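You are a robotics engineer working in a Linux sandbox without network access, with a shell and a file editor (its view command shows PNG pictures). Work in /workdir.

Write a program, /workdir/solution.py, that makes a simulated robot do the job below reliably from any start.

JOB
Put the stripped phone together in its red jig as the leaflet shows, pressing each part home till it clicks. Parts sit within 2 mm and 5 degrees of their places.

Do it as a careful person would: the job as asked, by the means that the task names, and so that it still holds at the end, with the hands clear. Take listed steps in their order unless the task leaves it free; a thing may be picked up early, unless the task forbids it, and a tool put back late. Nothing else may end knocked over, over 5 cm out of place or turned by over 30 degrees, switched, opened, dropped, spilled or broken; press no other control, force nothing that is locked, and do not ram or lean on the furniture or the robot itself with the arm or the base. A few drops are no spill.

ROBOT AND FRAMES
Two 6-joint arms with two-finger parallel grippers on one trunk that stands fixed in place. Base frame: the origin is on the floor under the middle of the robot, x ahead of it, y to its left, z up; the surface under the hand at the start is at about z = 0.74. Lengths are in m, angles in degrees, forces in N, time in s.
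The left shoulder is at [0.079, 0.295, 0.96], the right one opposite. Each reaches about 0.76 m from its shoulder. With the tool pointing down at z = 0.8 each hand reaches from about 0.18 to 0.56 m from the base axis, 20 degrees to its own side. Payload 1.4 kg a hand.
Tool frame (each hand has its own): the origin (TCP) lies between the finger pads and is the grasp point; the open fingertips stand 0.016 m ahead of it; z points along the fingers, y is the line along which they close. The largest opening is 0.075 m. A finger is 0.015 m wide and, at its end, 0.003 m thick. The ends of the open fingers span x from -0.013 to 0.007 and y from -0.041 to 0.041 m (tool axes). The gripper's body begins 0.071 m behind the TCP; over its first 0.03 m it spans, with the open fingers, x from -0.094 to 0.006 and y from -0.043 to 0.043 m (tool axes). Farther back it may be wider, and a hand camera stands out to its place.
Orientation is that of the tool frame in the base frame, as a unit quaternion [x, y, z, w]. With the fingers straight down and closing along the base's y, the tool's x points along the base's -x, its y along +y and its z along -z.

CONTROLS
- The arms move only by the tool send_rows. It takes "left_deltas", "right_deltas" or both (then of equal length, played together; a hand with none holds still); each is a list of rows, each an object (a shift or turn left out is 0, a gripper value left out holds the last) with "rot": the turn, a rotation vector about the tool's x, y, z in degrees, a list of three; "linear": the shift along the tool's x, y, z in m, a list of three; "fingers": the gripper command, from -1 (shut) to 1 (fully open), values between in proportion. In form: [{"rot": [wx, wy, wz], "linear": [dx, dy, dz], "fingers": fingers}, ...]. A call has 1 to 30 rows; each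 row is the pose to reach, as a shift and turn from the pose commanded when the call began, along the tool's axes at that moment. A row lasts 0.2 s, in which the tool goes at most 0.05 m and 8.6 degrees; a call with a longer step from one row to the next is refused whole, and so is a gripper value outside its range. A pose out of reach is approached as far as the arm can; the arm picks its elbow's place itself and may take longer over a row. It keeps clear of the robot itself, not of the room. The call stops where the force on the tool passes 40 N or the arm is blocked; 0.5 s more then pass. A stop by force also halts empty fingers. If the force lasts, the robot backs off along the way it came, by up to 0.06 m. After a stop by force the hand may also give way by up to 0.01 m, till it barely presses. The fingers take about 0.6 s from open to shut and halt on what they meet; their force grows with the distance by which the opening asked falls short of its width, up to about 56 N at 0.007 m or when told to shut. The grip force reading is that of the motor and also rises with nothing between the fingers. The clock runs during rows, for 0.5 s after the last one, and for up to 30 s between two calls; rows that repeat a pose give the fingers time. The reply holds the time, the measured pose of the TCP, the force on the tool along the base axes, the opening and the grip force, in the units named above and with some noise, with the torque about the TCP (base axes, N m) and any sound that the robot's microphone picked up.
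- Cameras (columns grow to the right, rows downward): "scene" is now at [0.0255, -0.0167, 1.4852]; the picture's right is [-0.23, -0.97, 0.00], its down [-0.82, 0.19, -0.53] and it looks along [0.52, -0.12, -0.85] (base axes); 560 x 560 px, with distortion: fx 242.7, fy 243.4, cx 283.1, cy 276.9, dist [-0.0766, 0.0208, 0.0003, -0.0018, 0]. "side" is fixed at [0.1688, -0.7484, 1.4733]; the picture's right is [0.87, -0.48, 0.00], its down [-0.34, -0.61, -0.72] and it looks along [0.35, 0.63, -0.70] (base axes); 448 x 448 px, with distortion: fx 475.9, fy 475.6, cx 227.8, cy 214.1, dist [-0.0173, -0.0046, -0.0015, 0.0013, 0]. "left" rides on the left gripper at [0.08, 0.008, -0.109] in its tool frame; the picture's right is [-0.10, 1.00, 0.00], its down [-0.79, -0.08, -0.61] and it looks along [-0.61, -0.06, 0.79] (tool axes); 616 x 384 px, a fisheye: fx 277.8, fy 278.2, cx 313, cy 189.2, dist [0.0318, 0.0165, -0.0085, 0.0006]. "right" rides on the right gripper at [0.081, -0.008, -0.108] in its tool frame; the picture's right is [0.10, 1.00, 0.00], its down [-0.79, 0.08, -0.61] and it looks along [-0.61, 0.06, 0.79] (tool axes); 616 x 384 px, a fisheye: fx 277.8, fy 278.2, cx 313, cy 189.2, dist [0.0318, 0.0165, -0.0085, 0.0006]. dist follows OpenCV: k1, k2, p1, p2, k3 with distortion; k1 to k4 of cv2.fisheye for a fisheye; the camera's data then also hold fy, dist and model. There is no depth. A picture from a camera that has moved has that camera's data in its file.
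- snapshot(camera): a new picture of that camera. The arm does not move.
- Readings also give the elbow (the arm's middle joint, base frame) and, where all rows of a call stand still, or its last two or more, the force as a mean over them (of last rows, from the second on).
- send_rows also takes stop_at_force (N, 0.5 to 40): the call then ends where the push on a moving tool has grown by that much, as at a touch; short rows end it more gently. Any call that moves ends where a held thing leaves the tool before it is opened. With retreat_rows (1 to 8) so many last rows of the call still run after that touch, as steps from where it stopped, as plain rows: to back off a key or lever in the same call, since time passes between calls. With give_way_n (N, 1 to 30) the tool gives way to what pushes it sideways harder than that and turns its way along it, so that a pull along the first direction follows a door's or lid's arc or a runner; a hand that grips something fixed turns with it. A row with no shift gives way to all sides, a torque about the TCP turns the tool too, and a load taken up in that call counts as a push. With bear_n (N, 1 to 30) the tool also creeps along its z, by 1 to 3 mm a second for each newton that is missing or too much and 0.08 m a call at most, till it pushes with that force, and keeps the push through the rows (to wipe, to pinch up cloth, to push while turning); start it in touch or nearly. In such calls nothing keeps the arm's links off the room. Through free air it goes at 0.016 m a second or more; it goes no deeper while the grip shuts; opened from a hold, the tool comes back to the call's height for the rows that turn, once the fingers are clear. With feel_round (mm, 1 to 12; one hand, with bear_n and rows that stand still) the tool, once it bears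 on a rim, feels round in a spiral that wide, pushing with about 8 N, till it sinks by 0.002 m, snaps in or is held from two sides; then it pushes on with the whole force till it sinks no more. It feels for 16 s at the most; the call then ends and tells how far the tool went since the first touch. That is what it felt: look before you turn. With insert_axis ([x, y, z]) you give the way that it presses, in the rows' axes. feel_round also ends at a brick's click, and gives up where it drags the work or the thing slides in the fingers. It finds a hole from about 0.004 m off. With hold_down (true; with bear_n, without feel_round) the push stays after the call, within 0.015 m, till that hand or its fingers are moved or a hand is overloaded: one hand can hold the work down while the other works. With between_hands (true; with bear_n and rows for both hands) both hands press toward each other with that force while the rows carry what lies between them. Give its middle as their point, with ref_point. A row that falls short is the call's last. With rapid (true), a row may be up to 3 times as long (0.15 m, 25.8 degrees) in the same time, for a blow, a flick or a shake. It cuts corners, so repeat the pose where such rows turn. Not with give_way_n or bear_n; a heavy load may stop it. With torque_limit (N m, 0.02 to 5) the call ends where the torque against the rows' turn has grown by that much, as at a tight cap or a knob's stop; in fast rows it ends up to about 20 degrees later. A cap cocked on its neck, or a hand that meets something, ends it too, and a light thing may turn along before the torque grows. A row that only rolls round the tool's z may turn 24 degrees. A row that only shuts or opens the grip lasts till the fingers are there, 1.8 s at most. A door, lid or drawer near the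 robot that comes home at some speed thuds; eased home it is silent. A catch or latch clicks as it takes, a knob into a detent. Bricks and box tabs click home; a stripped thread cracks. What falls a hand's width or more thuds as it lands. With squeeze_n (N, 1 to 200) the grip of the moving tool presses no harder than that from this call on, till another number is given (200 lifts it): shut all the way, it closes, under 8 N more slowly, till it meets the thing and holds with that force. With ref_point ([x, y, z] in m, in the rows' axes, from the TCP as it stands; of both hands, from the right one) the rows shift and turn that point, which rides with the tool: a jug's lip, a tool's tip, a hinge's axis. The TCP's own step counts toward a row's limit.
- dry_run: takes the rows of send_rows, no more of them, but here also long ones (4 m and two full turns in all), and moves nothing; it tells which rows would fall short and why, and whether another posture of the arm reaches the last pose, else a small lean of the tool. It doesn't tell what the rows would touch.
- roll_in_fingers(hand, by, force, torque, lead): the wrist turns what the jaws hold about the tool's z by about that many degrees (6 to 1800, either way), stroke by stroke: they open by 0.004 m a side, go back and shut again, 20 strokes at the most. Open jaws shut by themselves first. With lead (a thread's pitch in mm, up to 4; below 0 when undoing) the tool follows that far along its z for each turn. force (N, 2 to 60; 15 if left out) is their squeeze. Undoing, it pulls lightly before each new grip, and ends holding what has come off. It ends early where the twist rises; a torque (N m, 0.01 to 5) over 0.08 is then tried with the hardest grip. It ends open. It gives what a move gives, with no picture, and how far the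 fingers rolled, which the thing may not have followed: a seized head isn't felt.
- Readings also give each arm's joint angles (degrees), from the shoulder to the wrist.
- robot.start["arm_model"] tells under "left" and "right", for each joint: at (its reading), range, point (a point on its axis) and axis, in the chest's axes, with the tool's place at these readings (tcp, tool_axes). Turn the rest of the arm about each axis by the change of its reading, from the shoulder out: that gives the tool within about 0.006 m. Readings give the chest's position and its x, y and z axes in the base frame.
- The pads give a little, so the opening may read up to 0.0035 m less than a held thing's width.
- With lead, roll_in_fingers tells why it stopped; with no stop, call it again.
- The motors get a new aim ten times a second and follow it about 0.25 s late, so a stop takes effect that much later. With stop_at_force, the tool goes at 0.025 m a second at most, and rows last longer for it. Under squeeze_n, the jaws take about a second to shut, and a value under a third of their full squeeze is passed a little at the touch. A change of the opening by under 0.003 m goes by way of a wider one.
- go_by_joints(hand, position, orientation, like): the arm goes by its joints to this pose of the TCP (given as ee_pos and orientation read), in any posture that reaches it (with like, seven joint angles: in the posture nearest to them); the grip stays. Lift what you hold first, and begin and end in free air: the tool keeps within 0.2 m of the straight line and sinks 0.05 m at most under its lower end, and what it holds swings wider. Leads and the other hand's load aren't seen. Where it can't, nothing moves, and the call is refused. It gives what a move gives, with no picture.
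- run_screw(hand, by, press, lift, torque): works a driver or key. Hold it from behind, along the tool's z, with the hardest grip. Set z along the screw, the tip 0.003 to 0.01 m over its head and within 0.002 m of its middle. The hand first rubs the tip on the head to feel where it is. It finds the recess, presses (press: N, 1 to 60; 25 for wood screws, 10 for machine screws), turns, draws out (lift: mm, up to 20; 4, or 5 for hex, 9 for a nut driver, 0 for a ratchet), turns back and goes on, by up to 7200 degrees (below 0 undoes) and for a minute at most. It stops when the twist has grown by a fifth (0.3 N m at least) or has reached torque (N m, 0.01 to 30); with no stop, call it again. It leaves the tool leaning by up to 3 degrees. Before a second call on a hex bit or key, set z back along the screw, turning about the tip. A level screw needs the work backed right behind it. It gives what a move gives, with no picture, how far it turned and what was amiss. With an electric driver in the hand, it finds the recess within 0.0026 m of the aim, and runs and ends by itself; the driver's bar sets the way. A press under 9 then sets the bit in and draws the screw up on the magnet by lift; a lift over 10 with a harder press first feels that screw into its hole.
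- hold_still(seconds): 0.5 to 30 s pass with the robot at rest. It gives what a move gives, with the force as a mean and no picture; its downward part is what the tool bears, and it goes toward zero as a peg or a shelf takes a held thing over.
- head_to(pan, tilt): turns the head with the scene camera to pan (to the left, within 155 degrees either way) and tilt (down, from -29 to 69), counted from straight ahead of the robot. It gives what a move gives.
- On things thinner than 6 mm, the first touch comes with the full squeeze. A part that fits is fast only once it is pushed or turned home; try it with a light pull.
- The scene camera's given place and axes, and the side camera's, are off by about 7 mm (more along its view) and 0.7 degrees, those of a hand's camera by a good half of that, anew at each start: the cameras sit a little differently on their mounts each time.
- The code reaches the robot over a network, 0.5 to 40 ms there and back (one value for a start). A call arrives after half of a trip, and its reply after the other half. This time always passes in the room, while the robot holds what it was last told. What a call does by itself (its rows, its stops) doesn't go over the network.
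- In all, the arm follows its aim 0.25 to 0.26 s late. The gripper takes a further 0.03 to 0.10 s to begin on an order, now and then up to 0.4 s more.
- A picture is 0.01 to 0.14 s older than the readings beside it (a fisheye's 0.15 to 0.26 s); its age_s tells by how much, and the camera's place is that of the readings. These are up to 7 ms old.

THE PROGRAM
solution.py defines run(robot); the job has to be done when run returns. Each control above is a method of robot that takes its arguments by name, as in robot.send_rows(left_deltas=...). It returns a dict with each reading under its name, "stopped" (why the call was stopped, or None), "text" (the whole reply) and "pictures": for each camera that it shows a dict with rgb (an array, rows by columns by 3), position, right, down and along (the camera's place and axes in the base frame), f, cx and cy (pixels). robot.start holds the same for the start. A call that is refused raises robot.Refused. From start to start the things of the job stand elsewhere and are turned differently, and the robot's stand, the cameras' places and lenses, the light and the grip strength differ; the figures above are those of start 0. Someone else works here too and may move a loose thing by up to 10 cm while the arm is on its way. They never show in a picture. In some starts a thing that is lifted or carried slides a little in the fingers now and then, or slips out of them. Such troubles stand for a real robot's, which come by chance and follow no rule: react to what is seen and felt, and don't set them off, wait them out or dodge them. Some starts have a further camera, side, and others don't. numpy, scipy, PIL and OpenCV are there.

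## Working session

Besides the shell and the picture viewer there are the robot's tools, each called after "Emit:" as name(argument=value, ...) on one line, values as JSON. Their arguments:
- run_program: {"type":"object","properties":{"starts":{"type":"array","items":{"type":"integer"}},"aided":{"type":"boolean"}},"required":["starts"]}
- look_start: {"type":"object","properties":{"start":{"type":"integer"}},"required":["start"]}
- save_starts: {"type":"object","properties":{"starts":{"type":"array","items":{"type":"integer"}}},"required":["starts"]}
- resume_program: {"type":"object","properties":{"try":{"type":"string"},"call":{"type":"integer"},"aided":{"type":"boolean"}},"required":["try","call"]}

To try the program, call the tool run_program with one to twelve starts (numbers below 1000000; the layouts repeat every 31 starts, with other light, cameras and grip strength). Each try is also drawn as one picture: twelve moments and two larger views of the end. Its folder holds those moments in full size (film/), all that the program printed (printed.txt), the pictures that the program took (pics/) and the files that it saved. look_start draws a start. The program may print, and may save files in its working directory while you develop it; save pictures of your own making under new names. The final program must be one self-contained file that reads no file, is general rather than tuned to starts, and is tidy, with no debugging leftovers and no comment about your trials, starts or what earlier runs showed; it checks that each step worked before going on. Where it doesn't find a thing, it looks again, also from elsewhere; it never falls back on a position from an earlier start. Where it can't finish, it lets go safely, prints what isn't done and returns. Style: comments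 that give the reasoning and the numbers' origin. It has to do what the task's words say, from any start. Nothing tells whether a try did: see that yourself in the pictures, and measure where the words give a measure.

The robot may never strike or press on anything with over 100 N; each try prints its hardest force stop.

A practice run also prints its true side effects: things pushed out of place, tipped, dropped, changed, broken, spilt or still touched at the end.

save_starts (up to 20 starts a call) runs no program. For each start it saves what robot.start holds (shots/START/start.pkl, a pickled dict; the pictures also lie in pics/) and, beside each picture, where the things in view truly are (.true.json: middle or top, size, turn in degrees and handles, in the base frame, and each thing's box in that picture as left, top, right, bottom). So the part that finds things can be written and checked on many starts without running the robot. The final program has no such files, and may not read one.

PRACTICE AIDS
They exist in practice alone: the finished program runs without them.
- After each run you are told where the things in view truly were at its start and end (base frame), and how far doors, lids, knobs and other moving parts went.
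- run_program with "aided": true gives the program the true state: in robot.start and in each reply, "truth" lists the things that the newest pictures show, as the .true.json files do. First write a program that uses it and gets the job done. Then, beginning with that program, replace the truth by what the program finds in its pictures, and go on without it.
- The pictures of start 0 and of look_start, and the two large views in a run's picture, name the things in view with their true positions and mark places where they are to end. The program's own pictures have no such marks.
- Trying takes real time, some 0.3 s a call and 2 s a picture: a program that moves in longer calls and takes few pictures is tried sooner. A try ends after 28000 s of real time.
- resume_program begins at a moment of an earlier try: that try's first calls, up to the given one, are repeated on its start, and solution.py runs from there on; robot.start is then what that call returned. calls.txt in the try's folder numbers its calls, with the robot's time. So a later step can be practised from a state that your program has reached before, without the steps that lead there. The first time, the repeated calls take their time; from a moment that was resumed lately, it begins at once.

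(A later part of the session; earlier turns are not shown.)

Emit:
run_program(starts=[124,126,128,131,133,136,138,141,143,146,149,152])

```text
start 124: the program ran to its end; ended at 1018 s after 443 calls; force stops 0; side effects: none; picture: runs/039_start124/film.png
truly, at the start (base frame, m): main camera middle [0.437, 0.115, 0.755], turned -92.0 degrees; macro camera middle [0.435, 0.053, 0.755], turned -92.0 degrees; green main board middle [0.493, 0.175, 0.755], turned -92.0 degrees; copper shield middle [0.553, 0.049, 0.754], turned -92.0 degrees; vibration motor middle [0.439, 0.177, 0.755], turned -92.0 degrees; blue charging board middle [0.489, 0.051, 0.754], turned -92.0 degrees; black loudspeaker middle [0.557, 0.173, 0.755], turned -92.0 degrees; white phone battery middle [0.424, -0.37, 0.755], turned -83.0 degrees; orange flex strip middle [0.436, -0.475, 0.754], turned -83.0 degrees; black board cover middle [0.553, 0.111, 0.756], turned -92.0 degrees; silver inner frame middle [0.517, -0.411, 0.756], turned -83.0 degrees; grey back panel middle [0.612, -0.4, 0.754], turned -83.0 degrees; twin lens bezel middle [0.491, 0.113, 0.754], turned -92.0 degrees; bare chassis middle [0.478, -0.14, 0.75], turned -90.0 degrees; small parts rest middle [0.499, 0.113, 0.746], turned -92.0 degrees; large parts rest middle [0.521, -0.411, 0.746], turned -83.0 degrees
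truly, at the end (base frame, m): green main board middle [0.486, -0.095, 0.752], turned -90.0 degrees; copper shield middle [0.49, -0.089, 0.754], turned -90.0 degrees; blue charging board middle [0.474, -0.194, 0.752], turned -89.0 degrees; black loudspeaker middle [0.495, -0.194, 0.753], turned -90.0 degrees; white phone battery middle [0.478, -0.149, 0.753], turned -90.0 degrees; orange flex strip middle [0.475, -0.149, 0.754], turned -90.0 degrees; black board cover middle [0.478, -0.095, 0.754], turned -91.0 degrees; silver inner frame middle [0.478, -0.14, 0.754], turned -90.0 degrees; grey back panel middle [0.478, -0.14, 0.758], turned -90.0 degrees; twin lens bezel middle [0.459, -0.093, 0.76], turned -90.0 degrees; large parts rest middle [0.521, -0.411, 0.746], turned -83.0 degrees; orange plug middle [0.379, 0.523, 0.745], turned -90.0 degrees; bare chassis middle [0.478, -0.14, 0.75], turned -90.0 degrees; small parts rest middle [0.499, 0.113, 0.746], turned -92.0 degrees; microscope head middle [0.51, -0.72, 0.818], turned -90.0 degrees
Setback: the right arm stopped: stopped in row 8 (right hand): the held thing left the tool; the commanded pose is now the measured one.
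Setback: the copper shield isn't there.
Setback: the right arm stopped: stopped in row 8 (right hand): the held thing left the tool; the commanded pose is now the measured one.
All parts have clicked home.

start 126: the program ran to its end; ended at 979 s after 412 calls; force stops 0; side effects: none; picture: runs/039_start126/film.png
truly, at the start (base frame, m): main camera middle [0.49, 0.05, 0.755], turned -57.0 degrees; green main board middle [0.502, 0.131, 0.755], turned -57.0 degrees; copper shield middle [0.623, 0.061, 0.754], turned -57.0 degrees; vibration motor middle [0.457, 0.102, 0.755], turned -57.0 degrees; blue charging board middle [0.569, 0.027, 0.754], turned -57.0 degrees; black loudspeaker middle [0.556, 0.166, 0.755], turned -57.0 degrees; white phone battery middle [0.433, -0.4, 0.755], turned -111.0 degrees; orange flex strip middle [0.395, -0.499, 0.754], turned -111.0 degrees; black board cover middle [0.588, 0.113, 0.756], turned -57.0 degrees; silver inner frame middle [0.497, -0.481, 0.756], turned -111.0 degrees; grey back panel middle [0.586, -0.515, 0.754], turned -111.0 degrees; twin lens bezel middle [0.536, 0.079, 0.754], turned -57.0 degrees; small parts rest middle [0.543, 0.083, 0.746], turned -57.0 degrees; large parts rest middle [0.5, -0.482, 0.746], turned -111.0 degrees; orange plug middle [0.429, 0.473, 0.745], turned -90.0 degrees; bare chassis middle [0.528, -0.19, 0.75], turned -90.0 degrees
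truly, at the end (base frame, m): main camera middle [0.51, -0.134, 0.753], turned -90.0 degrees; green main board middle [0.536, -0.145, 0.752], turned -91.0 degrees; copper shield middle [0.54, -0.139, 0.754], turned -91.0 degrees; blue charging board middle [0.524, -0.244, 0.752], turned -90.0 degrees; black loudspeaker middle [0.545, -0.244, 0.753], turned -91.0 degrees; white phone battery middle [0.528, -0.199, 0.753], turned -90.0 degrees; orange flex strip middle [0.525, -0.199, 0.754], turned -90.0 degrees; black board cover middle [0.528, -0.145, 0.754], turned -91.0 degrees; silver inner frame middle [0.528, -0.19, 0.754], turned -90.0 degrees; grey back panel middle [0.528, -0.19, 0.758], turned -90.0 degrees; twin lens bezel middle [0.51, -0.142, 0.76], turned -90.0 degrees; orange plug middle [0.429, 0.473, 0.745], turned -90.0 degrees; bare chassis middle [0.528, -0.19, 0.75], turned -90.0 degrees; large parts rest middle [0.492, -0.477, 0.746], turned -110.0 degrees; small parts rest middle [0.532, 0.092, 0.746], turned -57.0 degrees
All parts have clicked home.

start 128: the program ran to its end; ended at 1014 s after 432 calls; force stops 0; side effects: none; picture: runs/039_start128/film.png
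truly, at the start (base frame, m): main camera middle [0.406, 0.071, 0.755], turned -60.0 degrees; macro camera middle [0.438, 0.017, 0.755], turned -60.0 degrees; green main board middle [0.422, 0.152, 0.755], turned -60.0 degrees; copper shield middle [0.54, 0.077, 0.754], turned -60.0 degrees; vibration motor middle [0.375, 0.124, 0.755], turned -60.0 degrees; blue charging board middle [0.484, 0.045, 0.754], turned -60.0 degrees; black loudspeaker middle [0.477, 0.184, 0.755], turned -60.0 degrees; white phone battery middle [0.313, -0.355, 0.755], turned -81.0 degrees; orange flex strip middle [0.329, -0.46, 0.754], turned -81.0 degrees; black board cover middle [0.507, 0.129, 0.756], turned -60.0 degrees; silver inner frame middle [0.408, -0.393, 0.756], turned -81.0 degrees; grey back panel middle [0.503, -0.379, 0.754], turned -81.0 degrees; twin lens bezel middle [0.453, 0.098, 0.754], turned -60.0 degrees; large parts rest middle [0.412, -0.392, 0.746], turned -81.0 degrees; small parts rest middle [0.46, 0.102, 0.746], turned -60.0 degrees; orange plug middle [0.379, 0.523, 0.745], turned -90.0 degrees
truly, at the end (base frame, m): main camera middle [0.46, -0.084, 0.753], turned -91.0 degrees; macro camera middle [0.46, -0.1, 0.753], turned -90.0 degrees; green main board middle [0.486, -0.095, 0.752], turned -91.0 degrees; copper shield middle [0.49, -0.089, 0.754], turned -90.0 degrees; blue charging board middle [0.474, -0.194, 0.752], turned -90.0 degrees; black loudspeaker middle [0.495, -0.194, 0.753], turned -90.0 degrees; white phone battery middle [0.478, -0.149, 0.753], turned -90.0 degrees; orange flex strip middle [0.475, -0.149, 0.754], turned -90.0 degrees; black board cover middle [0.478, -0.095, 0.754], turned -90.0 degrees; silver inner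 frame middle [0.478, -0.14, 0.754], turned -90.0 degrees; grey back panel middle [0.478, -0.14, 0.758], turned -90.0 degrees; twin lens bezel middle [0.46, -0.092, 0.76], turned -90.0 degrees; large parts rest middle [0.412, -0.392, 0.746], turned -81.0 degrees; orange plug middle [0.379, 0.523, 0.745], turned -90.0 degrees; bare chassis middle [0.478, -0.14, 0.75], turned -90.0 degrees; small parts rest middle [0.46, 0.102, 0.746], turned -60.0 degrees
Setback: the right arm stopped: stopped in row 30 (right hand): the held thing left the tool; the commanded pose is now the measured one.
All parts have clicked home.

start 131: the program ran to its end; ended at 1048 s after 443 calls; force stops 0; side effects: none; picture: runs/039_start131/film.png
truly, at the start (base frame, m): main camera middle [0.464, 0.139, 0.755], turned -94.0 degrees; green main board middle [0.522, 0.197, 0.755], turned -94.0 degrees; copper shield middle [0.578, 0.069, 0.754], turned -94.0 degrees; vibration motor middle [0.469, 0.201, 0.755], turned -94.0 degrees; blue charging board middle [0.514, 0.074, 0.754], turned -94.0 degrees; black loudspeaker middle [0.586, 0.193, 0.755], turned -94.0 degrees; white phone battery middle [0.37, -0.358, 0.755], turned -85.0 degrees; orange flex strip middle [0.379, -0.464, 0.754], turned -85.0 degrees; black board cover middle [0.58, 0.131, 0.756], turned -94.0 degrees; silver inner frame middle [0.462, -0.403, 0.756], turned -85.0 degrees; grey back panel middle [0.558, -0.395, 0.754], turned -85.0 degrees; twin lens bezel middle [0.518, 0.135, 0.754], turned -94.0 degrees; large parts rest middle [0.466, -0.402, 0.746], turned -85.0 degrees; small parts rest middle [0.526, 0.135, 0.746], turned -94.0 degrees; orange plug middle [0.429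, 0.523, 0.745], turned -90.0 degrees; bare chassis middle [0.528, -0.14, 0.75], turned -90.0 degrees
truly, at the end (base frame, m): main camera middle [0.51, -0.085, 0.753], turned -92.0 degrees; green main board middle [0.536, -0.096, 0.752], turned -90.0 degrees; copper shield middle [0.54, -0.09, 0.754], turned -90.0 degrees; vibration motor middle [0.507, -0.195, 0.752], turned -91.0 degrees; blue charging board middle [0.524, -0.195, 0.752], turned -90.0 degrees; black loudspeaker middle [0.545, -0.195, 0.753], turned -90.0 degrees; white phone battery middle [0.528, -0.15, 0.753], turned -90.0 degrees; orange flex strip middle [0.525, -0.15, 0.754], turned -90.0 degrees; black board cover middle [0.528, -0.096, 0.754], turned -90.0 degrees; silver inner frame middle [0.528, -0.141, 0.754], turned -90.0 degrees; grey back panel middle [0.528, -0.141, 0.758], turned -89.0 degrees; twin lens bezel middle [0.509, -0.093, 0.76], turned -90.0 degrees; large parts rest middle [0.466, -0.402, 0.746], turned -85.0 degrees; orange plug middle [0.429, 0.523, 0.745], turned -90.0 degrees; bare chassis middle [0.528, -0.141, 0.75], turned -90.0 degrees; small parts rest middle [0.516, 0.134, 0.746], turned -95.0 degrees
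Setback: the board cover isn't there.
Not sure: a part popped out and wasn't heard to go home again.

start 133: the program ran to its end; ended at 1040 s after 461 calls; force stops 0; side effects: none; picture: runs/039_start133/film.png
truly, at the start (base frame, m): main camera middle [0.432, -0.025, 0.755], turned -79.0 degrees; macro camera middle [0.443, -0.085, 0.755], turned -79.0 degrees; green main board middle [0.473, 0.046, 0.755], turned -79.0 degrees; copper shield middle [0.559, -0.064, 0.754], turned -79.0 degrees; vibration motor middle [0.42, 0.036, 0.755], turned -79.0 degrees; blue charging board middle [0.496, -0.075, 0.754], turned -79.0 degrees; black loudspeaker middle [0.536, 0.058, 0.755], turned -79.0 degrees; white phone battery middle [0.422, -0.41, 0.755], turned -114.0 degrees; orange flex strip middle [0.379, -0.507, 0.754], turned -114.0 degrees; black board cover middle [0.546, -0.003, 0.756], turned -79.0 degrees; silver inner frame middle [0.482, -0.493, 0.756], turned -114.0 degrees; grey back panel middle [0.569, -0.532, 0.754], turned -114.0 degrees; twin lens bezel middle [0.485, -0.015, 0.754], turned -79.0 degrees; bare chassis middle [0.478, -0.24, 0.75], turned -90.0 degrees; small parts rest middle [0.493, -0.013, 0.746], turned -79.0 degrees; orange plug middle [0.379, 0.423, 0.745], turned -90.0 degrees
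truly, at the end (base frame, m): main camera middle [0.46, -0.184, 0.753], turned -91.0 degrees; green main board middle [0.486, -0.195, 0.752], turned -91.0 degrees; copper shield middle [0.49, -0.189, 0.754], turned -91.0 degrees; blue charging board middle [0.474, -0.294, 0.752], turned -90.0 degrees; black loudspeaker middle [0.495, -0.294, 0.753], turned -91.0 degrees; white phone battery middle [0.478, -0.249, 0.753], turned -90.0 degrees; orange flex strip middle [0.475, -0.249, 0.754], turned -91.0 degrees; black board cover middle [0.478, -0.195, 0.754], turned -91.0 degrees; silver inner frame middle [0.478, -0.24, 0.754], turned -91.0 degrees; grey back panel middle [0.478, -0.24, 0.758], turned -90.0 degrees; twin lens bezel middle [0.46, -0.192, 0.76], turned -90.0 degrees; orange plug middle [0.379, 0.423, 0.745], turned -90.0 degrees; bare chassis middle [0.478, -0.24, 0.75], turned -90.0 degrees; large parts rest middle [0.479, -0.488, 0.746], turned -112.0 degrees; small parts rest middle [0.487, -0.004, 0.746], turned -78.0 degrees; phone leaflet middle [0.792, -0.297, 0.873], turned -90.0 degrees
Setback: the main board isn't there.
All parts have clicked home.

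start 136: the program ran to its end; ended at 946 s after 410 calls; force stops 0; side effects: none; picture: runs/039_start136/film.png
truly, at the start (base frame, m): main camera middle [0.464, 0.12, 0.755], turned -119.0 degrees; green main board middle [0.541, 0.148, 0.755], turned -119.0 degrees; copper shield middle [0.538, 0.009, 0.754], turned -119.0 degrees; blue charging board middle [0.482, 0.039, 0.754], turned -119.0 degrees; black loudspeaker middle [0.598, 0.117, 0.755], turned -119.0 degrees; white phone battery middle [0.477, -0.328, 0.755], turned -123.0 degrees; orange flex strip middle [0.418, -0.417, 0.754], turned -123.0 degrees; black board cover middle [0.566, 0.064, 0.756], turned -119.0 degrees; silver inner frame middle [0.521, -0.42, 0.756], turned -123.0 degrees; grey back panel middle [0.601, -0.473, 0.754], turned -123.0 degrees; twin lens bezel middle [0.512, 0.094, 0.754], turned -119.0 degrees; orange plug middle [0.379, 0.523, 0.745], turned -90.0 degrees; bare chassis middle [0.478, -0.14, 0.75], turned -90.0 degrees; small parts rest middle [0.519, 0.09, 0.746], turned -119.0 degrees
truly, at the end (base frame, m): main camera middle [0.46, -0.084, 0.753], turned -90.0 degrees; green main board middle [0.486, -0.095, 0.752], turned -90.0 degrees; copper shield middle [0.49, -0.089, 0.754], turned 90.0 degrees; blue charging board middle [0.474, -0.194, 0.752], turned -90.0 degrees; black loudspeaker middle [0.495, -0.194, 0.753], turned -90.0 degrees; white phone battery middle [0.478, -0.149, 0.753], turned -90.0 degrees; orange flex strip middle [0.475, -0.149, 0.754], turned -90.0 degrees; black board cover middle [0.478, -0.095, 0.754], turned -90.0 degrees; silver inner frame middle [0.478, -0.14, 0.754], turned -90.0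 degrees; grey back panel middle [0.478, -0.14, 0.758], turned -90.0 degrees; twin lens bezel middle [0.46, -0.092, 0.76], turned -90.0 degrees; orange plug middle [0.379, 0.523, 0.745], turned -90.0 degrees; large parts rest middle [0.516, -0.423, 0.746], turned -127.0 degrees; bare chassis middle [0.478, -0.14, 0.75], turned -90.0 degrees; small parts rest middle [0.512, 0.097, 0.746], turned -118.0 degrees; microscope head middle [0.51, -0.72, 0.818], turned -90.0 degrees
Setback: the copper shield isn't there.
All parts have clicked home.

start 138: the program ran to its end; ended at 1131 s after 454 calls; force stops 0; side effects: none; picture: runs/039_start138/film.png
truly, at the start (base frame, m): main camera middle [0.446, 0.053, 0.755], turned -74.0 degrees; green main board middle [0.481, 0.127, 0.755], turned -74.0 degrees; copper shield middle [0.576, 0.025, 0.754], turned -74.0 degrees; vibration motor middle [0.429, 0.113, 0.755], turned -74.0 degrees; blue charging board middle [0.514, 0.008, 0.754], turned -74.0 degrees; black loudspeaker middle [0.543, 0.144, 0.755], turned -74.0 degrees; white phone battery middle [0.519, -0.308, 0.755], turned -116.0 degrees; orange flex strip middle [0.471, -0.403, 0.754], turned -116.0 degrees; black board cover middle [0.557, 0.084, 0.756], turned -74.0 degrees; silver inner frame middle [0.574, -0.394, 0.756], turned -116.0 degrees; grey back panel middle [0.66, -0.437, 0.754], turned -116.0 degrees; twin lens bezel middle [0.498, 0.068, 0.754], turned -74.0 degrees; small parts rest middle [0.505, 0.07, 0.746], turned -74.0 degrees; bare chassis middle [0.578, -0.14, 0.75], turned -90.0 degrees; orange plug middle [0.479, 0.523, 0.745], turned -90.0 degrees
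truly, at the end (base frame, m): main camera middle [0.56, -0.084, 0.753], turned 90.0 degrees; green main board middle [0.586, -0.095, 0.752], turned -90.0 degrees; copper shield middle [0.59, -0.089, 0.754], turned -89.0 degrees; blue charging board middle [0.574, -0.194, 0.752], turned -90.0 degrees; black loudspeaker middle [0.595, -0.194, 0.753], turned -90.0 degrees; white phone battery middle [0.578, -0.149, 0.753], turned -90.0 degrees; orange flex strip middle [0.575, -0.149, 0.754], turned -90.0 degrees; black board cover middle [0.578, -0.095, 0.754], turned -90.0 degrees; silver inner frame middle [0.578, -0.14, 0.754], turned -90.0 degrees; grey back panel middle [0.578, -0.14, 0.758], turned -90.0 degrees; twin lens bezel middle [0.56, -0.092, 0.76], turned -90.0 degrees; large parts rest middle [0.556, -0.396, 0.746], turned -118.0 degrees; orange plug middle [0.479, 0.523, 0.745], turned -90.0 degrees; bare chassis middle [0.578, -0.14, 0.75], turned -90.0 degrees; small parts rest middle [0.496, 0.081, 0.746], turned -74.0 degrees
Setback: the main camera isn't there.
Setback: the right arm stopped: stopped in row 8 (right hand): the held thing left the tool; the commanded pose is now the measured one.
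All parts have clicked home.

start 141: the program ran to its end; ended at 3652 s after 996 calls; force stops 0; side effects: none; picture: runs/039_start141/film.png
truly, at the start (base frame, m): main camera middle [0.459, 0.048, 0.755], turned -69.0 degrees; green main board middle [0.488, 0.125, 0.755], turned -69.0 degrees; copper shield middle [0.591, 0.032, 0.754], turned -69.0 degrees; vibration motor middle [0.437, 0.106, 0.755], turned -69.0 degrees; blue charging board middle [0.532, 0.009, 0.754], turned -69.0 degrees; black loudspeaker middle [0.547, 0.148, 0.755], turned -69.0 degrees; white phone battery middle [0.492, -0.294, 0.755], turned -112.0 degrees; orange flex strip middle [0.452, -0.392, 0.754], turned -112.0 degrees; black board cover middle [0.568, 0.089, 0.756], turned -69.0 degrees; silver inner frame middle [0.554, -0.375, 0.756], turned -112.0 degrees; grey back panel middle [0.643, -0.412, 0.754], turned -112.0 degrees; twin lens bezel middle [0.51, 0.067, 0.754], turned -69.0 degrees; small parts rest middle [0.517, 0.07, 0.746], turned -69.0 degrees; bare chassis middle [0.578, -0.14, 0.75], turned -90.0 degrees; large parts rest middle [0.557, -0.377, 0.746], turned -112.0 degrees
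truly, at the end (base frame, m): main camera middle [0.56, -0.084, 0.753], turned -90.0 degrees; macro camera middle [0.56, -0.1, 0.753], turned -87.0 degrees; green main board middle [0.586, -0.095, 0.752], turned -90.0 degrees; copper shield middle [0.59, -0.089, 0.754], turned -90.0 degrees; vibration motor middle [0.557, -0.194, 0.752], turned -164.0 degrees; blue charging board middle [0.574, -0.194, 0.752], turned -90.0 degrees; black loudspeaker middle [0.596, -0.192, 0.753], turned -89.0 degrees; white phone battery middle [0.578, -0.149, 0.753], turned -90.0 degrees; orange flex strip middle [0.575, -0.149, 0.754], turned -90.0 degrees; black board cover middle [0.354, -0.144, 0.743], turned 1.0 degrees; silver inner frame middle [0.554, -0.375, 0.756], turned -112.0 degrees; grey back panel middle [0.643, -0.412, 0.754], turned -112.0 degrees; twin lens bezel middle [0.499, 0.074, 0.754], turned -70.0 degrees; large parts rest middle [0.557, -0.377, 0.746], turned -112.0 degrees; orange plug middle [0.479, 0.523, 0.745], turned -90.0 degrees; bare chassis middle [0.578, -0.14, 0.75], turned -90.0 degrees
Setback: the vibration motor isn't there.
Setback: the board cover isn't there.
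Setback: the board cover doesn't sit right in the fingers.
Setback: the board cover doesn't sit right in the fingers.
Setback: the board cover doesn't sit right in the fingers.
Setback: the board cover doesn't sit right in the fingers.
Setback: the board cover doesn't sit right in the fingers.
Setback: the board cover doesn't sit right in the fingers.
Setback: the board cover doesn't sit right in the fingers.
Setback: the board cover doesn't sit right in the fingers.
Setback: the board cover doesn't sit right in the fingers.
Setback: the board cover doesn't sit right in the fingers.
Setback: the board cover doesn't sit right in the fingers.
Setback: the board cover doesn't sit right in the fingers.
Setback: the board cover doesn't sit right in the fingers.
Setback: the board cover doesn't sit right in the fingers.
Setback: the board cover doesn't sit right in the fingers.
Setback: the board cover doesn't sit right in the fingers.
Setback: the board cover doesn't sit right in the fingers.
Setback: the board cover doesn't sit right in the fingers.
Setback: the board cover doesn't sit right in the fingers.
Setback: the board cover doesn't sit right in the fingers.
Setback: the board cover doesn't sit right in the fingers.
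Setback: the board cover doesn't sit right in the fingers.
Setback: the board cover doesn't sit right in the fingers.
Setback: the board cover doesn't sit right in the fingers.
Setback: the board cover doesn't sit right in the fingers.
Setback: the board cover doesn't sit right in the fingers.
Setback: the right arm stopped: stopped in row 27 (right hand): the held thing left the tool; the commanded pose is now the measured one.
Setback: the board cover doesn't sit right in the fingers.
Not fitted: board cover, inner frame, back panel, lens bezel

start 143: the program ran to its end; ended at 906 s after 393 calls; force stops 0; side effects: none; picture: runs/039_start143/film.png
truly, at the start (base frame, m): main camera middle [0.401, 0.066, 0.755], turned -59.0 degrees; macro camera middle [0.434, 0.013, 0.755], turned -59.0 degrees; green main board middle [0.415, 0.147, 0.755], turned -59.0 degrees; copper shield middle [0.534, 0.074, 0.754], turned -59.0 degrees; vibration motor middle [0.369, 0.119, 0.755], turned -59.0 degrees; blue charging board middle [0.48, 0.041, 0.754], turned -59.0 degrees; black loudspeaker middle [0.47, 0.18, 0.755], turned -59.0 degrees; white phone battery middle [0.456, -0.343, 0.755], turned -81.0 degrees; orange flex strip middle [0.473, -0.448, 0.754], turned -81.0 degrees; black board cover middle [0.5, 0.126, 0.756], turned -59.0 degrees; silver inner frame middle [0.551, -0.38, 0.756], turned -81.0 degrees; grey back panel middle [0.646, -0.364, 0.754], turned -81.0 degrees; twin lens bezel middle [0.447, 0.094, 0.754], turned -59.0 degrees; bare chassis middle [0.478, -0.14, 0.75], turned -90.0 degrees; small parts rest middle [0.454, 0.098, 0.746], turned -59.0 degrees; orange plug middle [0.379, 0.523, 0.745], turned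 -90.0 degrees
truly, at the end (base frame, m): main camera middle [0.46, -0.084, 0.753], turned -90.0 degrees; macro camera middle [0.46, -0.1, 0.753], turned -91.0 degrees; green main board middle [0.486, -0.095, 0.752], turned -90.0 degrees; copper shield middle [0.49, -0.089, 0.754], turned -91.0 degrees; blue charging board middle [0.474, -0.194, 0.752], turned -90.0 degrees; black loudspeaker middle [0.495, -0.194, 0.753], turned -90.0 degrees; white phone battery middle [0.478, -0.149, 0.753], turned -90.0 degrees; orange flex strip middle [0.475, -0.149, 0.754], turned -90.0 degrees; black board cover middle [0.478, -0.095, 0.754], turned -91.0 degrees; silver inner frame middle [0.478, -0.14, 0.754], turned -90.0 degrees; grey back panel middle [0.478, -0.14, 0.758], turned -90.0 degrees; twin lens bezel middle [0.46, -0.092, 0.76], turned -90.0 degrees; orange plug middle [0.379, 0.523, 0.745], turned -90.0 degrees; large parts rest middle [0.536, -0.38, 0.746], turned -81.0 degrees; bare chassis middle [0.478, -0.14, 0.75], turned -90.0 degrees; small parts rest middle [0.454, 0.098, 0.746], turned -59.0 degrees
All parts have clicked home.

start 146: the program ran to its end; ended at 942 s after 422 calls; force stops 0; side effects: none; picture: runs/039_start146/film.png
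truly, at the start (base frame, m): main camera middle [0.436, 0.102, 0.755], turned -86.0 degrees; macro camera middle [0.44, 0.04, 0.755], turned -86.0 degrees; green main board middle [0.486, 0.167, 0.755], turned -86.0 degrees; copper shield middle [0.558, 0.047, 0.754], turned -86.0 degrees; vibration motor middle [0.432, 0.163, 0.755], turned -86.0 degrees; blue charging board middle [0.494, 0.043, 0.754], turned -86.0 degrees; black loudspeaker middle [0.55, 0.171, 0.755], turned -86.0 degrees; white phone battery middle [0.436, -0.301, 0.755], turned -105.0 degrees; orange flex strip middle [0.407, -0.403, 0.754], turned -105.0 degrees; black board cover middle [0.552, 0.109, 0.756], turned -86.0 degrees; silver inner frame middle [0.507, -0.374, 0.756], turned -105.0 degrees; grey back panel middle [0.599, -0.399, 0.754], turned -105.0 degrees; twin lens bezel middle [0.49, 0.105, 0.754], turned -86.0 degrees; bare chassis middle [0.478, -0.14, 0.75], turned -90.0 degrees; small parts rest middle [0.498, 0.105, 0.746], turned -86.0 degrees; large parts rest middle [0.511, -0.375, 0.746], turned -105.0 degrees
truly, at the end (base frame, m): main camera middle [0.46, -0.084, 0.753], turned -90.0 degrees; macro camera middle [0.46, -0.1, 0.753], turned -90.0 degrees; green main board middle [0.486, -0.095, 0.752], turned -90.0 degrees; copper shield middle [0.49, -0.089, 0.754], turned -90.0 degrees; vibration motor middle [0.458, -0.194, 0.752], turned -85.0 degrees; blue charging board middle [0.475, -0.194, 0.752], turned -90.0 degrees; black loudspeaker middle [0.495, -0.194, 0.753], turned -89.0 degrees; white phone battery middle [0.478, -0.149, 0.753], turned -90.0 degrees; orange flex strip middle [0.475, -0.149, 0.754], turned -90.0 degrees; black board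 cover middle [0.478, -0.095, 0.754], turned -90.0 degrees; silver inner frame middle [0.478, -0.14, 0.754], turned -90.0 degrees; grey back panel middle [0.478, -0.14, 0.758], turned -90.0 degrees; twin lens bezel middle [0.46, -0.092, 0.76], turned -90.0 degrees; large parts rest middle [0.506, -0.368, 0.746], turned -103.0 degrees; orange plug middle [0.379, 0.523, 0.745], turned -90.0 degrees; bare chassis middle [0.478, -0.14, 0.75], turned -90.0 degrees
All parts have clicked home.

start 149: the program ran to its end; ended at 1171 s after 469 calls; force stops 0; side effects: none; picture: runs/039_start149/film.png
truly, at the start (base frame, m): main camera middle [0.465, 0.055, 0.755], turned -60.0 degrees; macro camera middle [0.496, 0.001, 0.755], turned -60.0 degrees; green main board middle [0.481, 0.136, 0.755], turned -60.0 degrees; copper shield middle [0.598, 0.06, 0.754], turned -60.0 degrees; vibration motor middle [0.434, 0.109, 0.755], turned -60.0 degrees; blue charging board middle [0.543, 0.028, 0.754], turned -60.0 degrees; black loudspeaker middle [0.536, 0.168, 0.755], turned -60.0 degrees; white phone battery middle [0.582, -0.336, 0.755], turned -99.0 degrees; orange flex strip middle [0.566, -0.441, 0.754], turned -99.0 degrees; black board cover middle [0.565, 0.113, 0.756], turned -60.0 degrees; silver inner frame middle [0.661, -0.401, 0.756], turned -99.0 degrees; grey back panel middle [0.756, -0.415, 0.754], turned -99.0 degrees; twin lens bezel middle [0.512, 0.082, 0.754], turned -60.0 degrees; small parts rest middle [0.519, 0.086, 0.746], turned -60.0 degrees; large parts rest middle [0.665, -0.401, 0.746], turned -99.0 degrees
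truly, at the end (base frame, m): main camera middle [0.56, -0.084, 0.753], turned -91.0 degrees; macro camera middle [0.56, -0.1, 0.753], turned -91.0 degrees; green main board middle [0.586, -0.095, 0.752], turned -90.0 degrees; copper shield middle [0.59, -0.089, 0.754], turned -90.0 degrees; vibration motor middle [0.557, -0.194, 0.752], turned -89.0 degrees; blue charging board middle [0.574, -0.194, 0.752], turned -90.0 degrees; black loudspeaker middle [0.595, -0.194, 0.753], turned 89.0 degrees; white phone battery middle [0.578, -0.149, 0.753], turned -90.0 degrees; orange flex strip middle [0.575, -0.149, 0.754], turned -90.0 degrees; black board cover middle [0.578, -0.095, 0.754], turned -90.0 degrees; silver inner frame middle [0.578, -0.14, 0.754], turned -90.0 degrees; grey back panel middle [0.578, -0.14, 0.758], turned -90.0 degrees; twin lens bezel middle [0.56, -0.092, 0.76], turned -90.0 degrees; orange plug middle [0.479, 0.523, 0.745], turned -90.0 degrees; small parts rest middle [0.513, 0.095, 0.746], turned -59.0 degrees; bare chassis middle [0.578, -0.14, 0.75], turned -90.0 degrees
Setback: the loudspeaker isn't there.
All parts have clicked home.

start 152: the program ran to its end; ended at 1222 s after 562 calls; force stops 0; side effects: none; picture: runs/039_start152/film.png
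truly, at the start (base frame, m): main camera middle [0.352, 0.128, 0.755], turned -83.0 degrees; macro camera middle [0.36, 0.066, 0.755], turned -83.0 degrees; green main board middle [0.398, 0.196, 0.755], turned -83.0 degrees; copper shield middle [0.477, 0.08, 0.754], turned -83.0 degrees; vibration motor middle [0.344, 0.189, 0.755], turned -83.0 degrees; blue charging board middle [0.413, 0.073, 0.754], turned -83.0 degrees; black loudspeaker middle [0.462, 0.204, 0.755], turned -83.0 degrees; white phone battery middle [0.41, -0.416, 0.755], turned -67.0 degrees; orange flex strip middle [0.451, -0.513, 0.754], turned -67.0 degrees; black board cover middle [0.467, 0.142, 0.756], turned -83.0 degrees; silver inner frame middle [0.511, -0.429, 0.756], turned -67.0 degrees; grey back panel middle [0.6, -0.392, 0.754], turned -67.0 degrees; twin lens bezel middle [0.406, 0.134, 0.754], turned -83.0 degrees; small parts rest middle [0.414, 0.135, 0.746], turned -83.0 degrees; large parts rest middle [0.515, -0.428, 0.746], turned -67.0 degrees; orange plug middle [0.379, 0.523, 0.745], turned -90.0 degrees
truly, at the end (base frame, m): main camera middle [0.46, -0.084, 0.753], turned -90.0 degrees; green main board middle [0.486, -0.095, 0.752], turned -90.0 degrees; copper shield middle [0.49, -0.089, 0.754], turned -90.0 degrees; vibration motor middle [0.457, -0.194, 0.752], turned -91.0 degrees; blue charging board middle [0.474, -0.194, 0.752], turned -90.0 degrees; black loudspeaker middle [0.495, -0.194, 0.753], turned -90.0 degrees; white phone battery middle [0.478, -0.149, 0.753], turned -90.0 degrees; orange flex strip middle [0.475, -0.149, 0.754], turned -90.0 degrees; black board cover middle [0.478, -0.095, 0.754], turned -91.0 degrees; silver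 inner frame middle [0.478, -0.14, 0.754], turned -91.0 degrees; grey back panel middle [0.478, -0.14, 0.758], turned -90.0 degrees; twin lens bezel middle [0.46, -0.092, 0.76], turned -90.0 degrees; large parts rest middle [0.496, -0.425, 0.746], turned -50.0 degrees; orange plug middle [0.379, 0.523, 0.745], turned -90.0 degrees; small parts rest middle [0.414, 0.135, 0.746], turned -83.0 degrees; bare chassis middle [0.478, -0.14, 0.75], turned -90.0 degrees
Setback: the right arm stopped: stopped in row 3 (right hand): the held thing left the tool; the commanded pose is now the measured one.
Setback: the fingers missed the copper shield.
All parts have clicked home.
```

```bash
cd /workdir; ls runs/039_start141/pics | wc -l; ls runs/039_start141/pics | grep png | tr '\n' ' ' | cut -c1-2500; cat /tmp/cs.py /tmp/cz.py; ls runs/039_start131/pics | grep png | tr '\n' ' '
```

```text
562
000_left.png 000_right.png 000_scene.png 000_side.png 003_scene.png 006_left.png 008_left.png 011_left.png 015_right.png 017_right.png 020_right.png 022_right.png 025_right.png 028_right.png 039_right.png 047_right.png 050_right.png 056_right.png 067_left.png 081_right.png 088_right.png 091_right.png 096_right.png 098_right.png 1001_right.png 1006_right.png 1008_right.png 100_right.png 1010_right.png 1013_right.png 1015_right.png 1018_right.png 1022_right.png 1030_right.png 1032_right.png 1034_right.png 1036_right.png 1038_right.png 1040_right.png 1043_right.png 1047_right.png 1052_right.png 1054_right.png 1057_right.png 1059_right.png 1062_left.png 1070_left.png 116_right.png 122_right.png 128_right.png 130_right.png 133_right.png 139_right.png 142_right.png 144_right.png 154_right.png 161_right.png 165_right.png 172_right.png 175_right.png 186_right.png 188_right.png 190_right.png 196_right.png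 210_right.png 218_right.png 222_right.png 229_left.png 243_right.png 247_right.png 253_right.png 261_right.png 265_right.png 273_left.png 280_left.png 283_left.png 291_left.png 293_left.png 305_right.png 310_right.png 314_right.png 319_left.png 329_right.png 333_right.png 342_left.png 354_right.png 358_right.png 362_right.png 368_right.png 372_right.png 379_left.png 389_right.png 391_right.png 393_right.png 398_right.png 404_right.png 409_right.png 415_right.png 421_right.png 426_right.png 431_right.png 436_right.png 441_right.png 451_right.png 455_right.png 461_left.png 471_right.png 473_right.png 475_right.png 477_right.png 481_left.png 484_right.png 487_left.png 490_right.png 493_right.png 498_right.png 503_right.png 505_right.png 507_right.png 511_right.png 514_right.png 518_right.png 523_right.png 525_right.png 527_right.png 530_right.png 533_right.png 537_right.png 542_right.png 544_right.png 546_right.png 549_right.png 551_right.png 554_right.png 558_right.png 563_right.png 565_right.png 568_right.png 570_right.png 572_right.png 575_right.png 579_right.png 584_right.png 586_right.png 589_right.png 591_right.png 593_right.png 596_right.png 600_right.png 605_right.png 607_right.png 610_right.png 612_right.png 614_right.png 617_right.png 621_right.png 626_right.png 628_right.png 631_right.png 633_right.png 635_right.png 638_right.png 642_right.png 647_right.png 649_right.png 652_right.png 654_right.png 656_right.png 659_right.png 663_right.png 668_right.png 670_right.png 672_right.png 675_right.png 677_right.png 680_right.png 684_right.png 689_right.png 691_ri
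import sys,glob,cv2,numpy as np
run=sys.argv[1]; a,b=int(sys.argv[2]),int(sys.argv[3]); cols=int(sys.argv[4]) if len(sys.argv)>4 else 4
fs=[f for f in sorted(glob.glob(f'/workdir/runs/{run}/pics/*.png')) if a<=int(f.split('/')[-1].split('_')[0])<=b]
ims=[]
for f in fs:
    im=cv2.imread(f); im=(255*(im/255.)**0.75).astype(np.uint8)
    im=cv2.resize(im,(462,288),interpolation=cv2.INTER_AREA)
    cv2.putText(im,f.split('/')[-1][:-4],(5,18),0,0.6,(0,255,255),2); ims.append(im)
h,w=288,462
W=np.zeros((h*((len(ims)+cols-1)//cols),w*cols,3),np.uint8)
for k,i in enumerate(ims): W[k//cols*h:k//cols*h+h,k%cols*w:k%cols*w+w]=i
cv2.imwrite('/tmp/a.png',W); print(len(ims))
import sys,glob,cv2,numpy as np
run=sys.argv[1]; names=sys.argv[2].split(','); x0,y0,x1,y1=map(int,sys.argv[3].split(',')); sc=float(sys.argv[4]); cols=int(sys.argv[5])
ims=[]
for n in names:
    f=glob.glob(f'/workdir/runs/{run}/pics/{n}_*.png')[0]
    im=cv2.imread(f); im=(255*(im/255.)**0.75).astype(np.uint8)[y0:y1,x0:x1]
    im=cv2.resize(im,None,fx=sc,fy=sc,interpolation=cv2.INTER_CUBIC)
    cv2.putText(im,n,(5,18),0,0.6,(0,255,255),2); ims.append(im)
h,w=ims[0].shape[:2]
W=np.zeros((h*((len(ims)+cols-1)//cols),w*cols,3),np.uint8)
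for k,i in enumerate(ims): W[k//cols*h:k//cols*h+h,k%cols*w:k%cols*w+w]=i
cv2.imwrite('/tmp/a.png',W)
000_left.png 000_right.png 000_scene.png 000_side.png 003_scene.png 006_left.png 008_left.png 011_left.png 015_right.png 017_right.png 020_right.png 022_right.png 025_right.png 029_left.png 042_right.png 049_right.png 052_right.png 057_right.png 065_left.png 077_right.png 085_right.png 089_right.png 096_right.png 101_right.png 108_left.png 118_right.png 123_right.png 128_right.png 133_right.png 140_left.png 149_left.png 153_left.png 163_right.png 169_right.png 172_right.png 176_right.png 185_left.png 196_right.png 200_right.png 209_right.png 213_right.png 220_left.png 229_right.png 233_right.png 237_right.png 242_right.png 248_left.png 257_right.png 261_right.png 268_right.png 272_right.png 277_right.png 284_right.png 287_right.png 291_right.png 297_right.png 303_right.png 307_right.png 311_right.png 319_left.png 328_right.png 330_right.png 333_right.png 338_right.png 345_right.png 355_right.png 361_right.png 365_right.png 367_right.png 375_right.png 377_right.png 384_right.png 386_right.png 395_right.png 403_right.png 410_right.png 415_right.png 419_right.png 427_left.png 437_right.png 443_right.png 450_right.png 454_right.png 459_right.png 466_right.png 476_right.png 485_left.png 493_left.png 
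```

View /workdir/runs/039_start141/film.png

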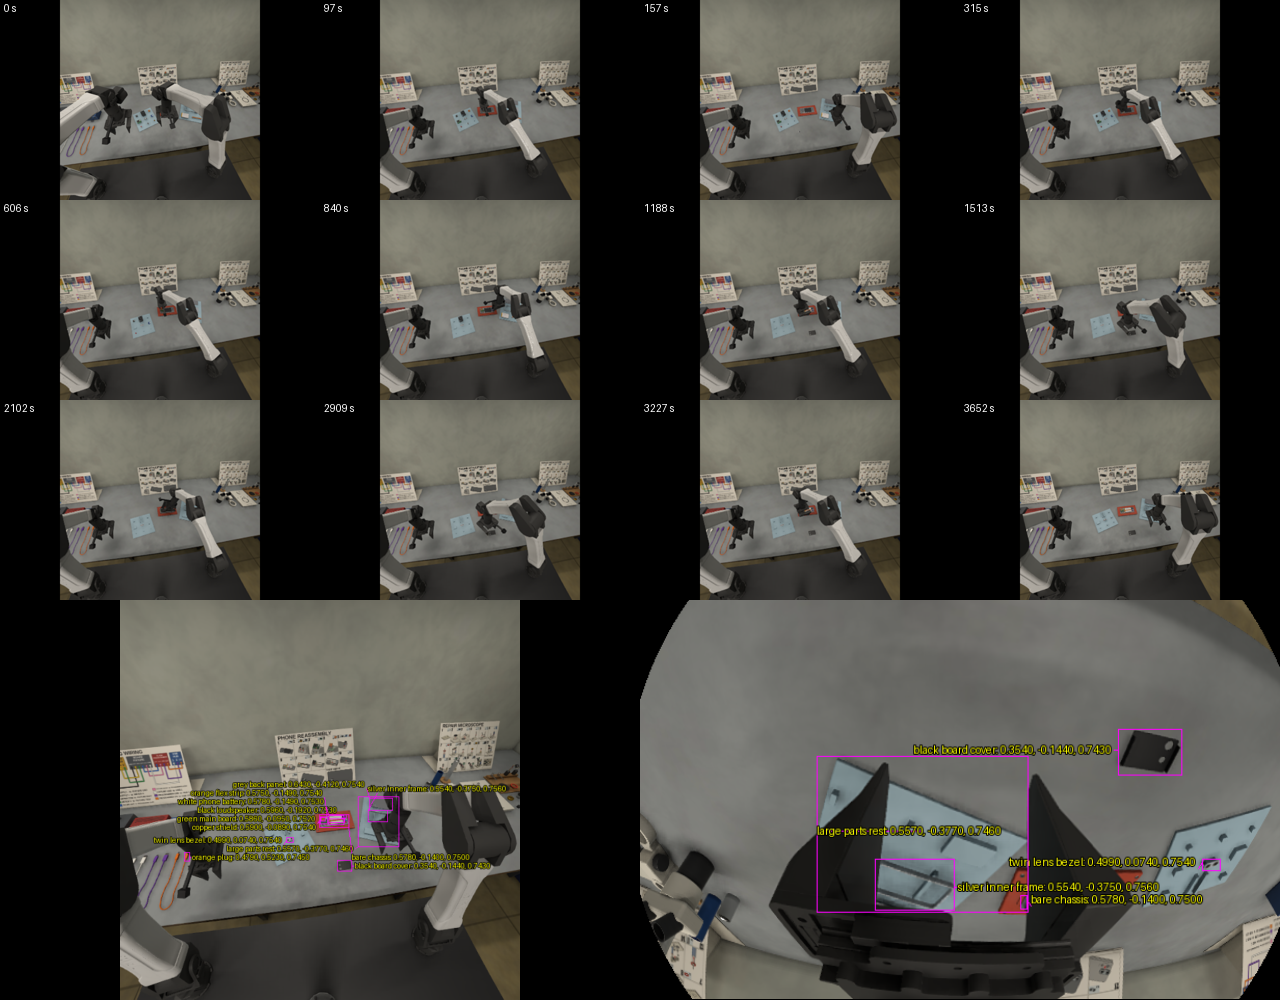

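```bash
cd /workdir; python3 /tmp/cs.py 039_start141 455 523 4
```

```text
19
```

View /tmp/a.png

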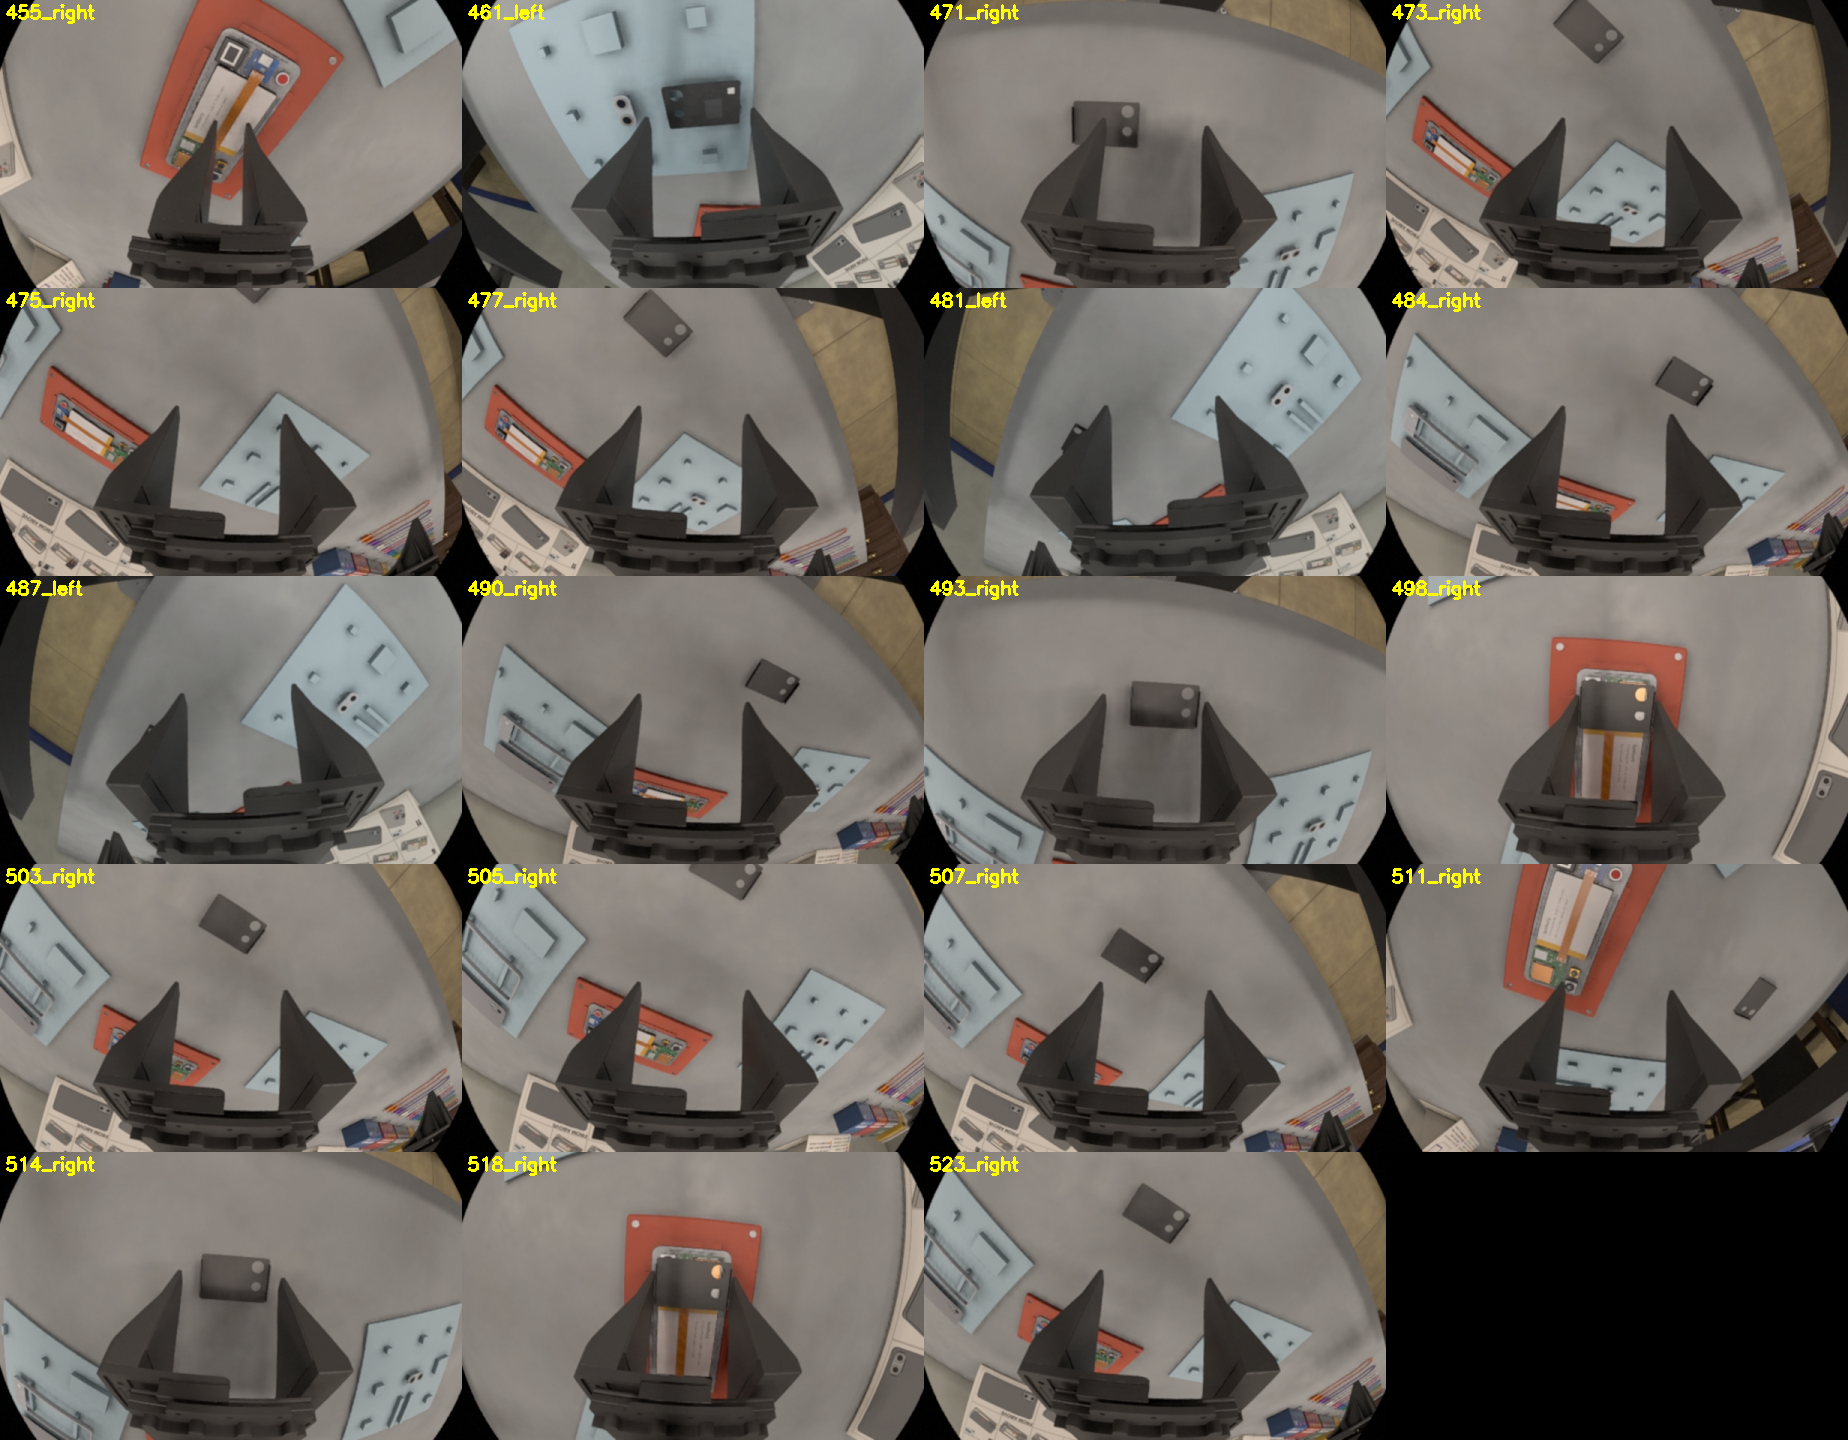

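```bash
cd /workdir; python3 /tmp/cs.py 039_start131 311 443 4; cat runs/039_start131/printed.txt; head -c 600 runs/039_start131/pics/319_left.json; ls -la --time-style=full-iso runs/039_*/printed.txt
```

```text
23
Setback: the board cover isn't there.
Not sure: a part popped out and wasn't heard to go home again.
{"position": [0.5256, 0.0646, 0.8998], "right": [-0.9706, 0.2405, -0.0076], "down": [0.1908, 0.7888, 0.5844], "along": [0.1466, 0.5657, -0.8115], "f": 277.8, "cx": 313.0, "cy": 189.2, "fy": 278.2, "dist": [0.0318, 0.0165, -0.0085, 0.0006], "model": "fisheye", "age_s": 0.202}-rw-r--r-- 1 agent agent  343 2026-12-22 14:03:56.267587684 +0000 runs/039_start124/printed.txt
-rw-r--r-- 1 agent agent   29 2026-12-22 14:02:07.946781917 +0000 runs/039_start126/printed.txt
-rw-r--r-- 1 agent agent  167 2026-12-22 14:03:54.483822987 +0000 runs/039_start128/printed.txt
-rw-r--r-- 1 agent agent  101 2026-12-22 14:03:56.710777033 +0000 runs/039_start131/printed.txt
-rw-r--r-- 1 agent agent   66 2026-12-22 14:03:53.711943645 +0000 runs/039_start133/printed.txt
-rw-r--r-- 1 agent agent   69 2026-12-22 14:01:50.734782690 +0000 runs/039_start136/printed.txt
-rw-r--r-- 1 agent agent  204 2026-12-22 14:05:18.638773353 +0000 runs/039_start138/printed.txt
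-rw-r--r-- 1 agent agent 1872 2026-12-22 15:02:37.935505858 +0000 runs/039_start141/printed.txt
-rw-r--r-- 1 agent agent   29 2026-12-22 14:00:50.690785387 +0000 runs/039_start143/printed.txt
-rw-r--r-- 1 agent agent   29 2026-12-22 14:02:31.218780872 +0000 runs/039_start146/printed.txt
-rw-r--r-- 1 agent agent   67 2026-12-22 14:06:35.438769904 +0000 runs/039_start149/printed.txt
-rw-r--r-- 1 agent agent  213 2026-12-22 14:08:29.806764768 +0000 runs/039_start152/printed.txt
```

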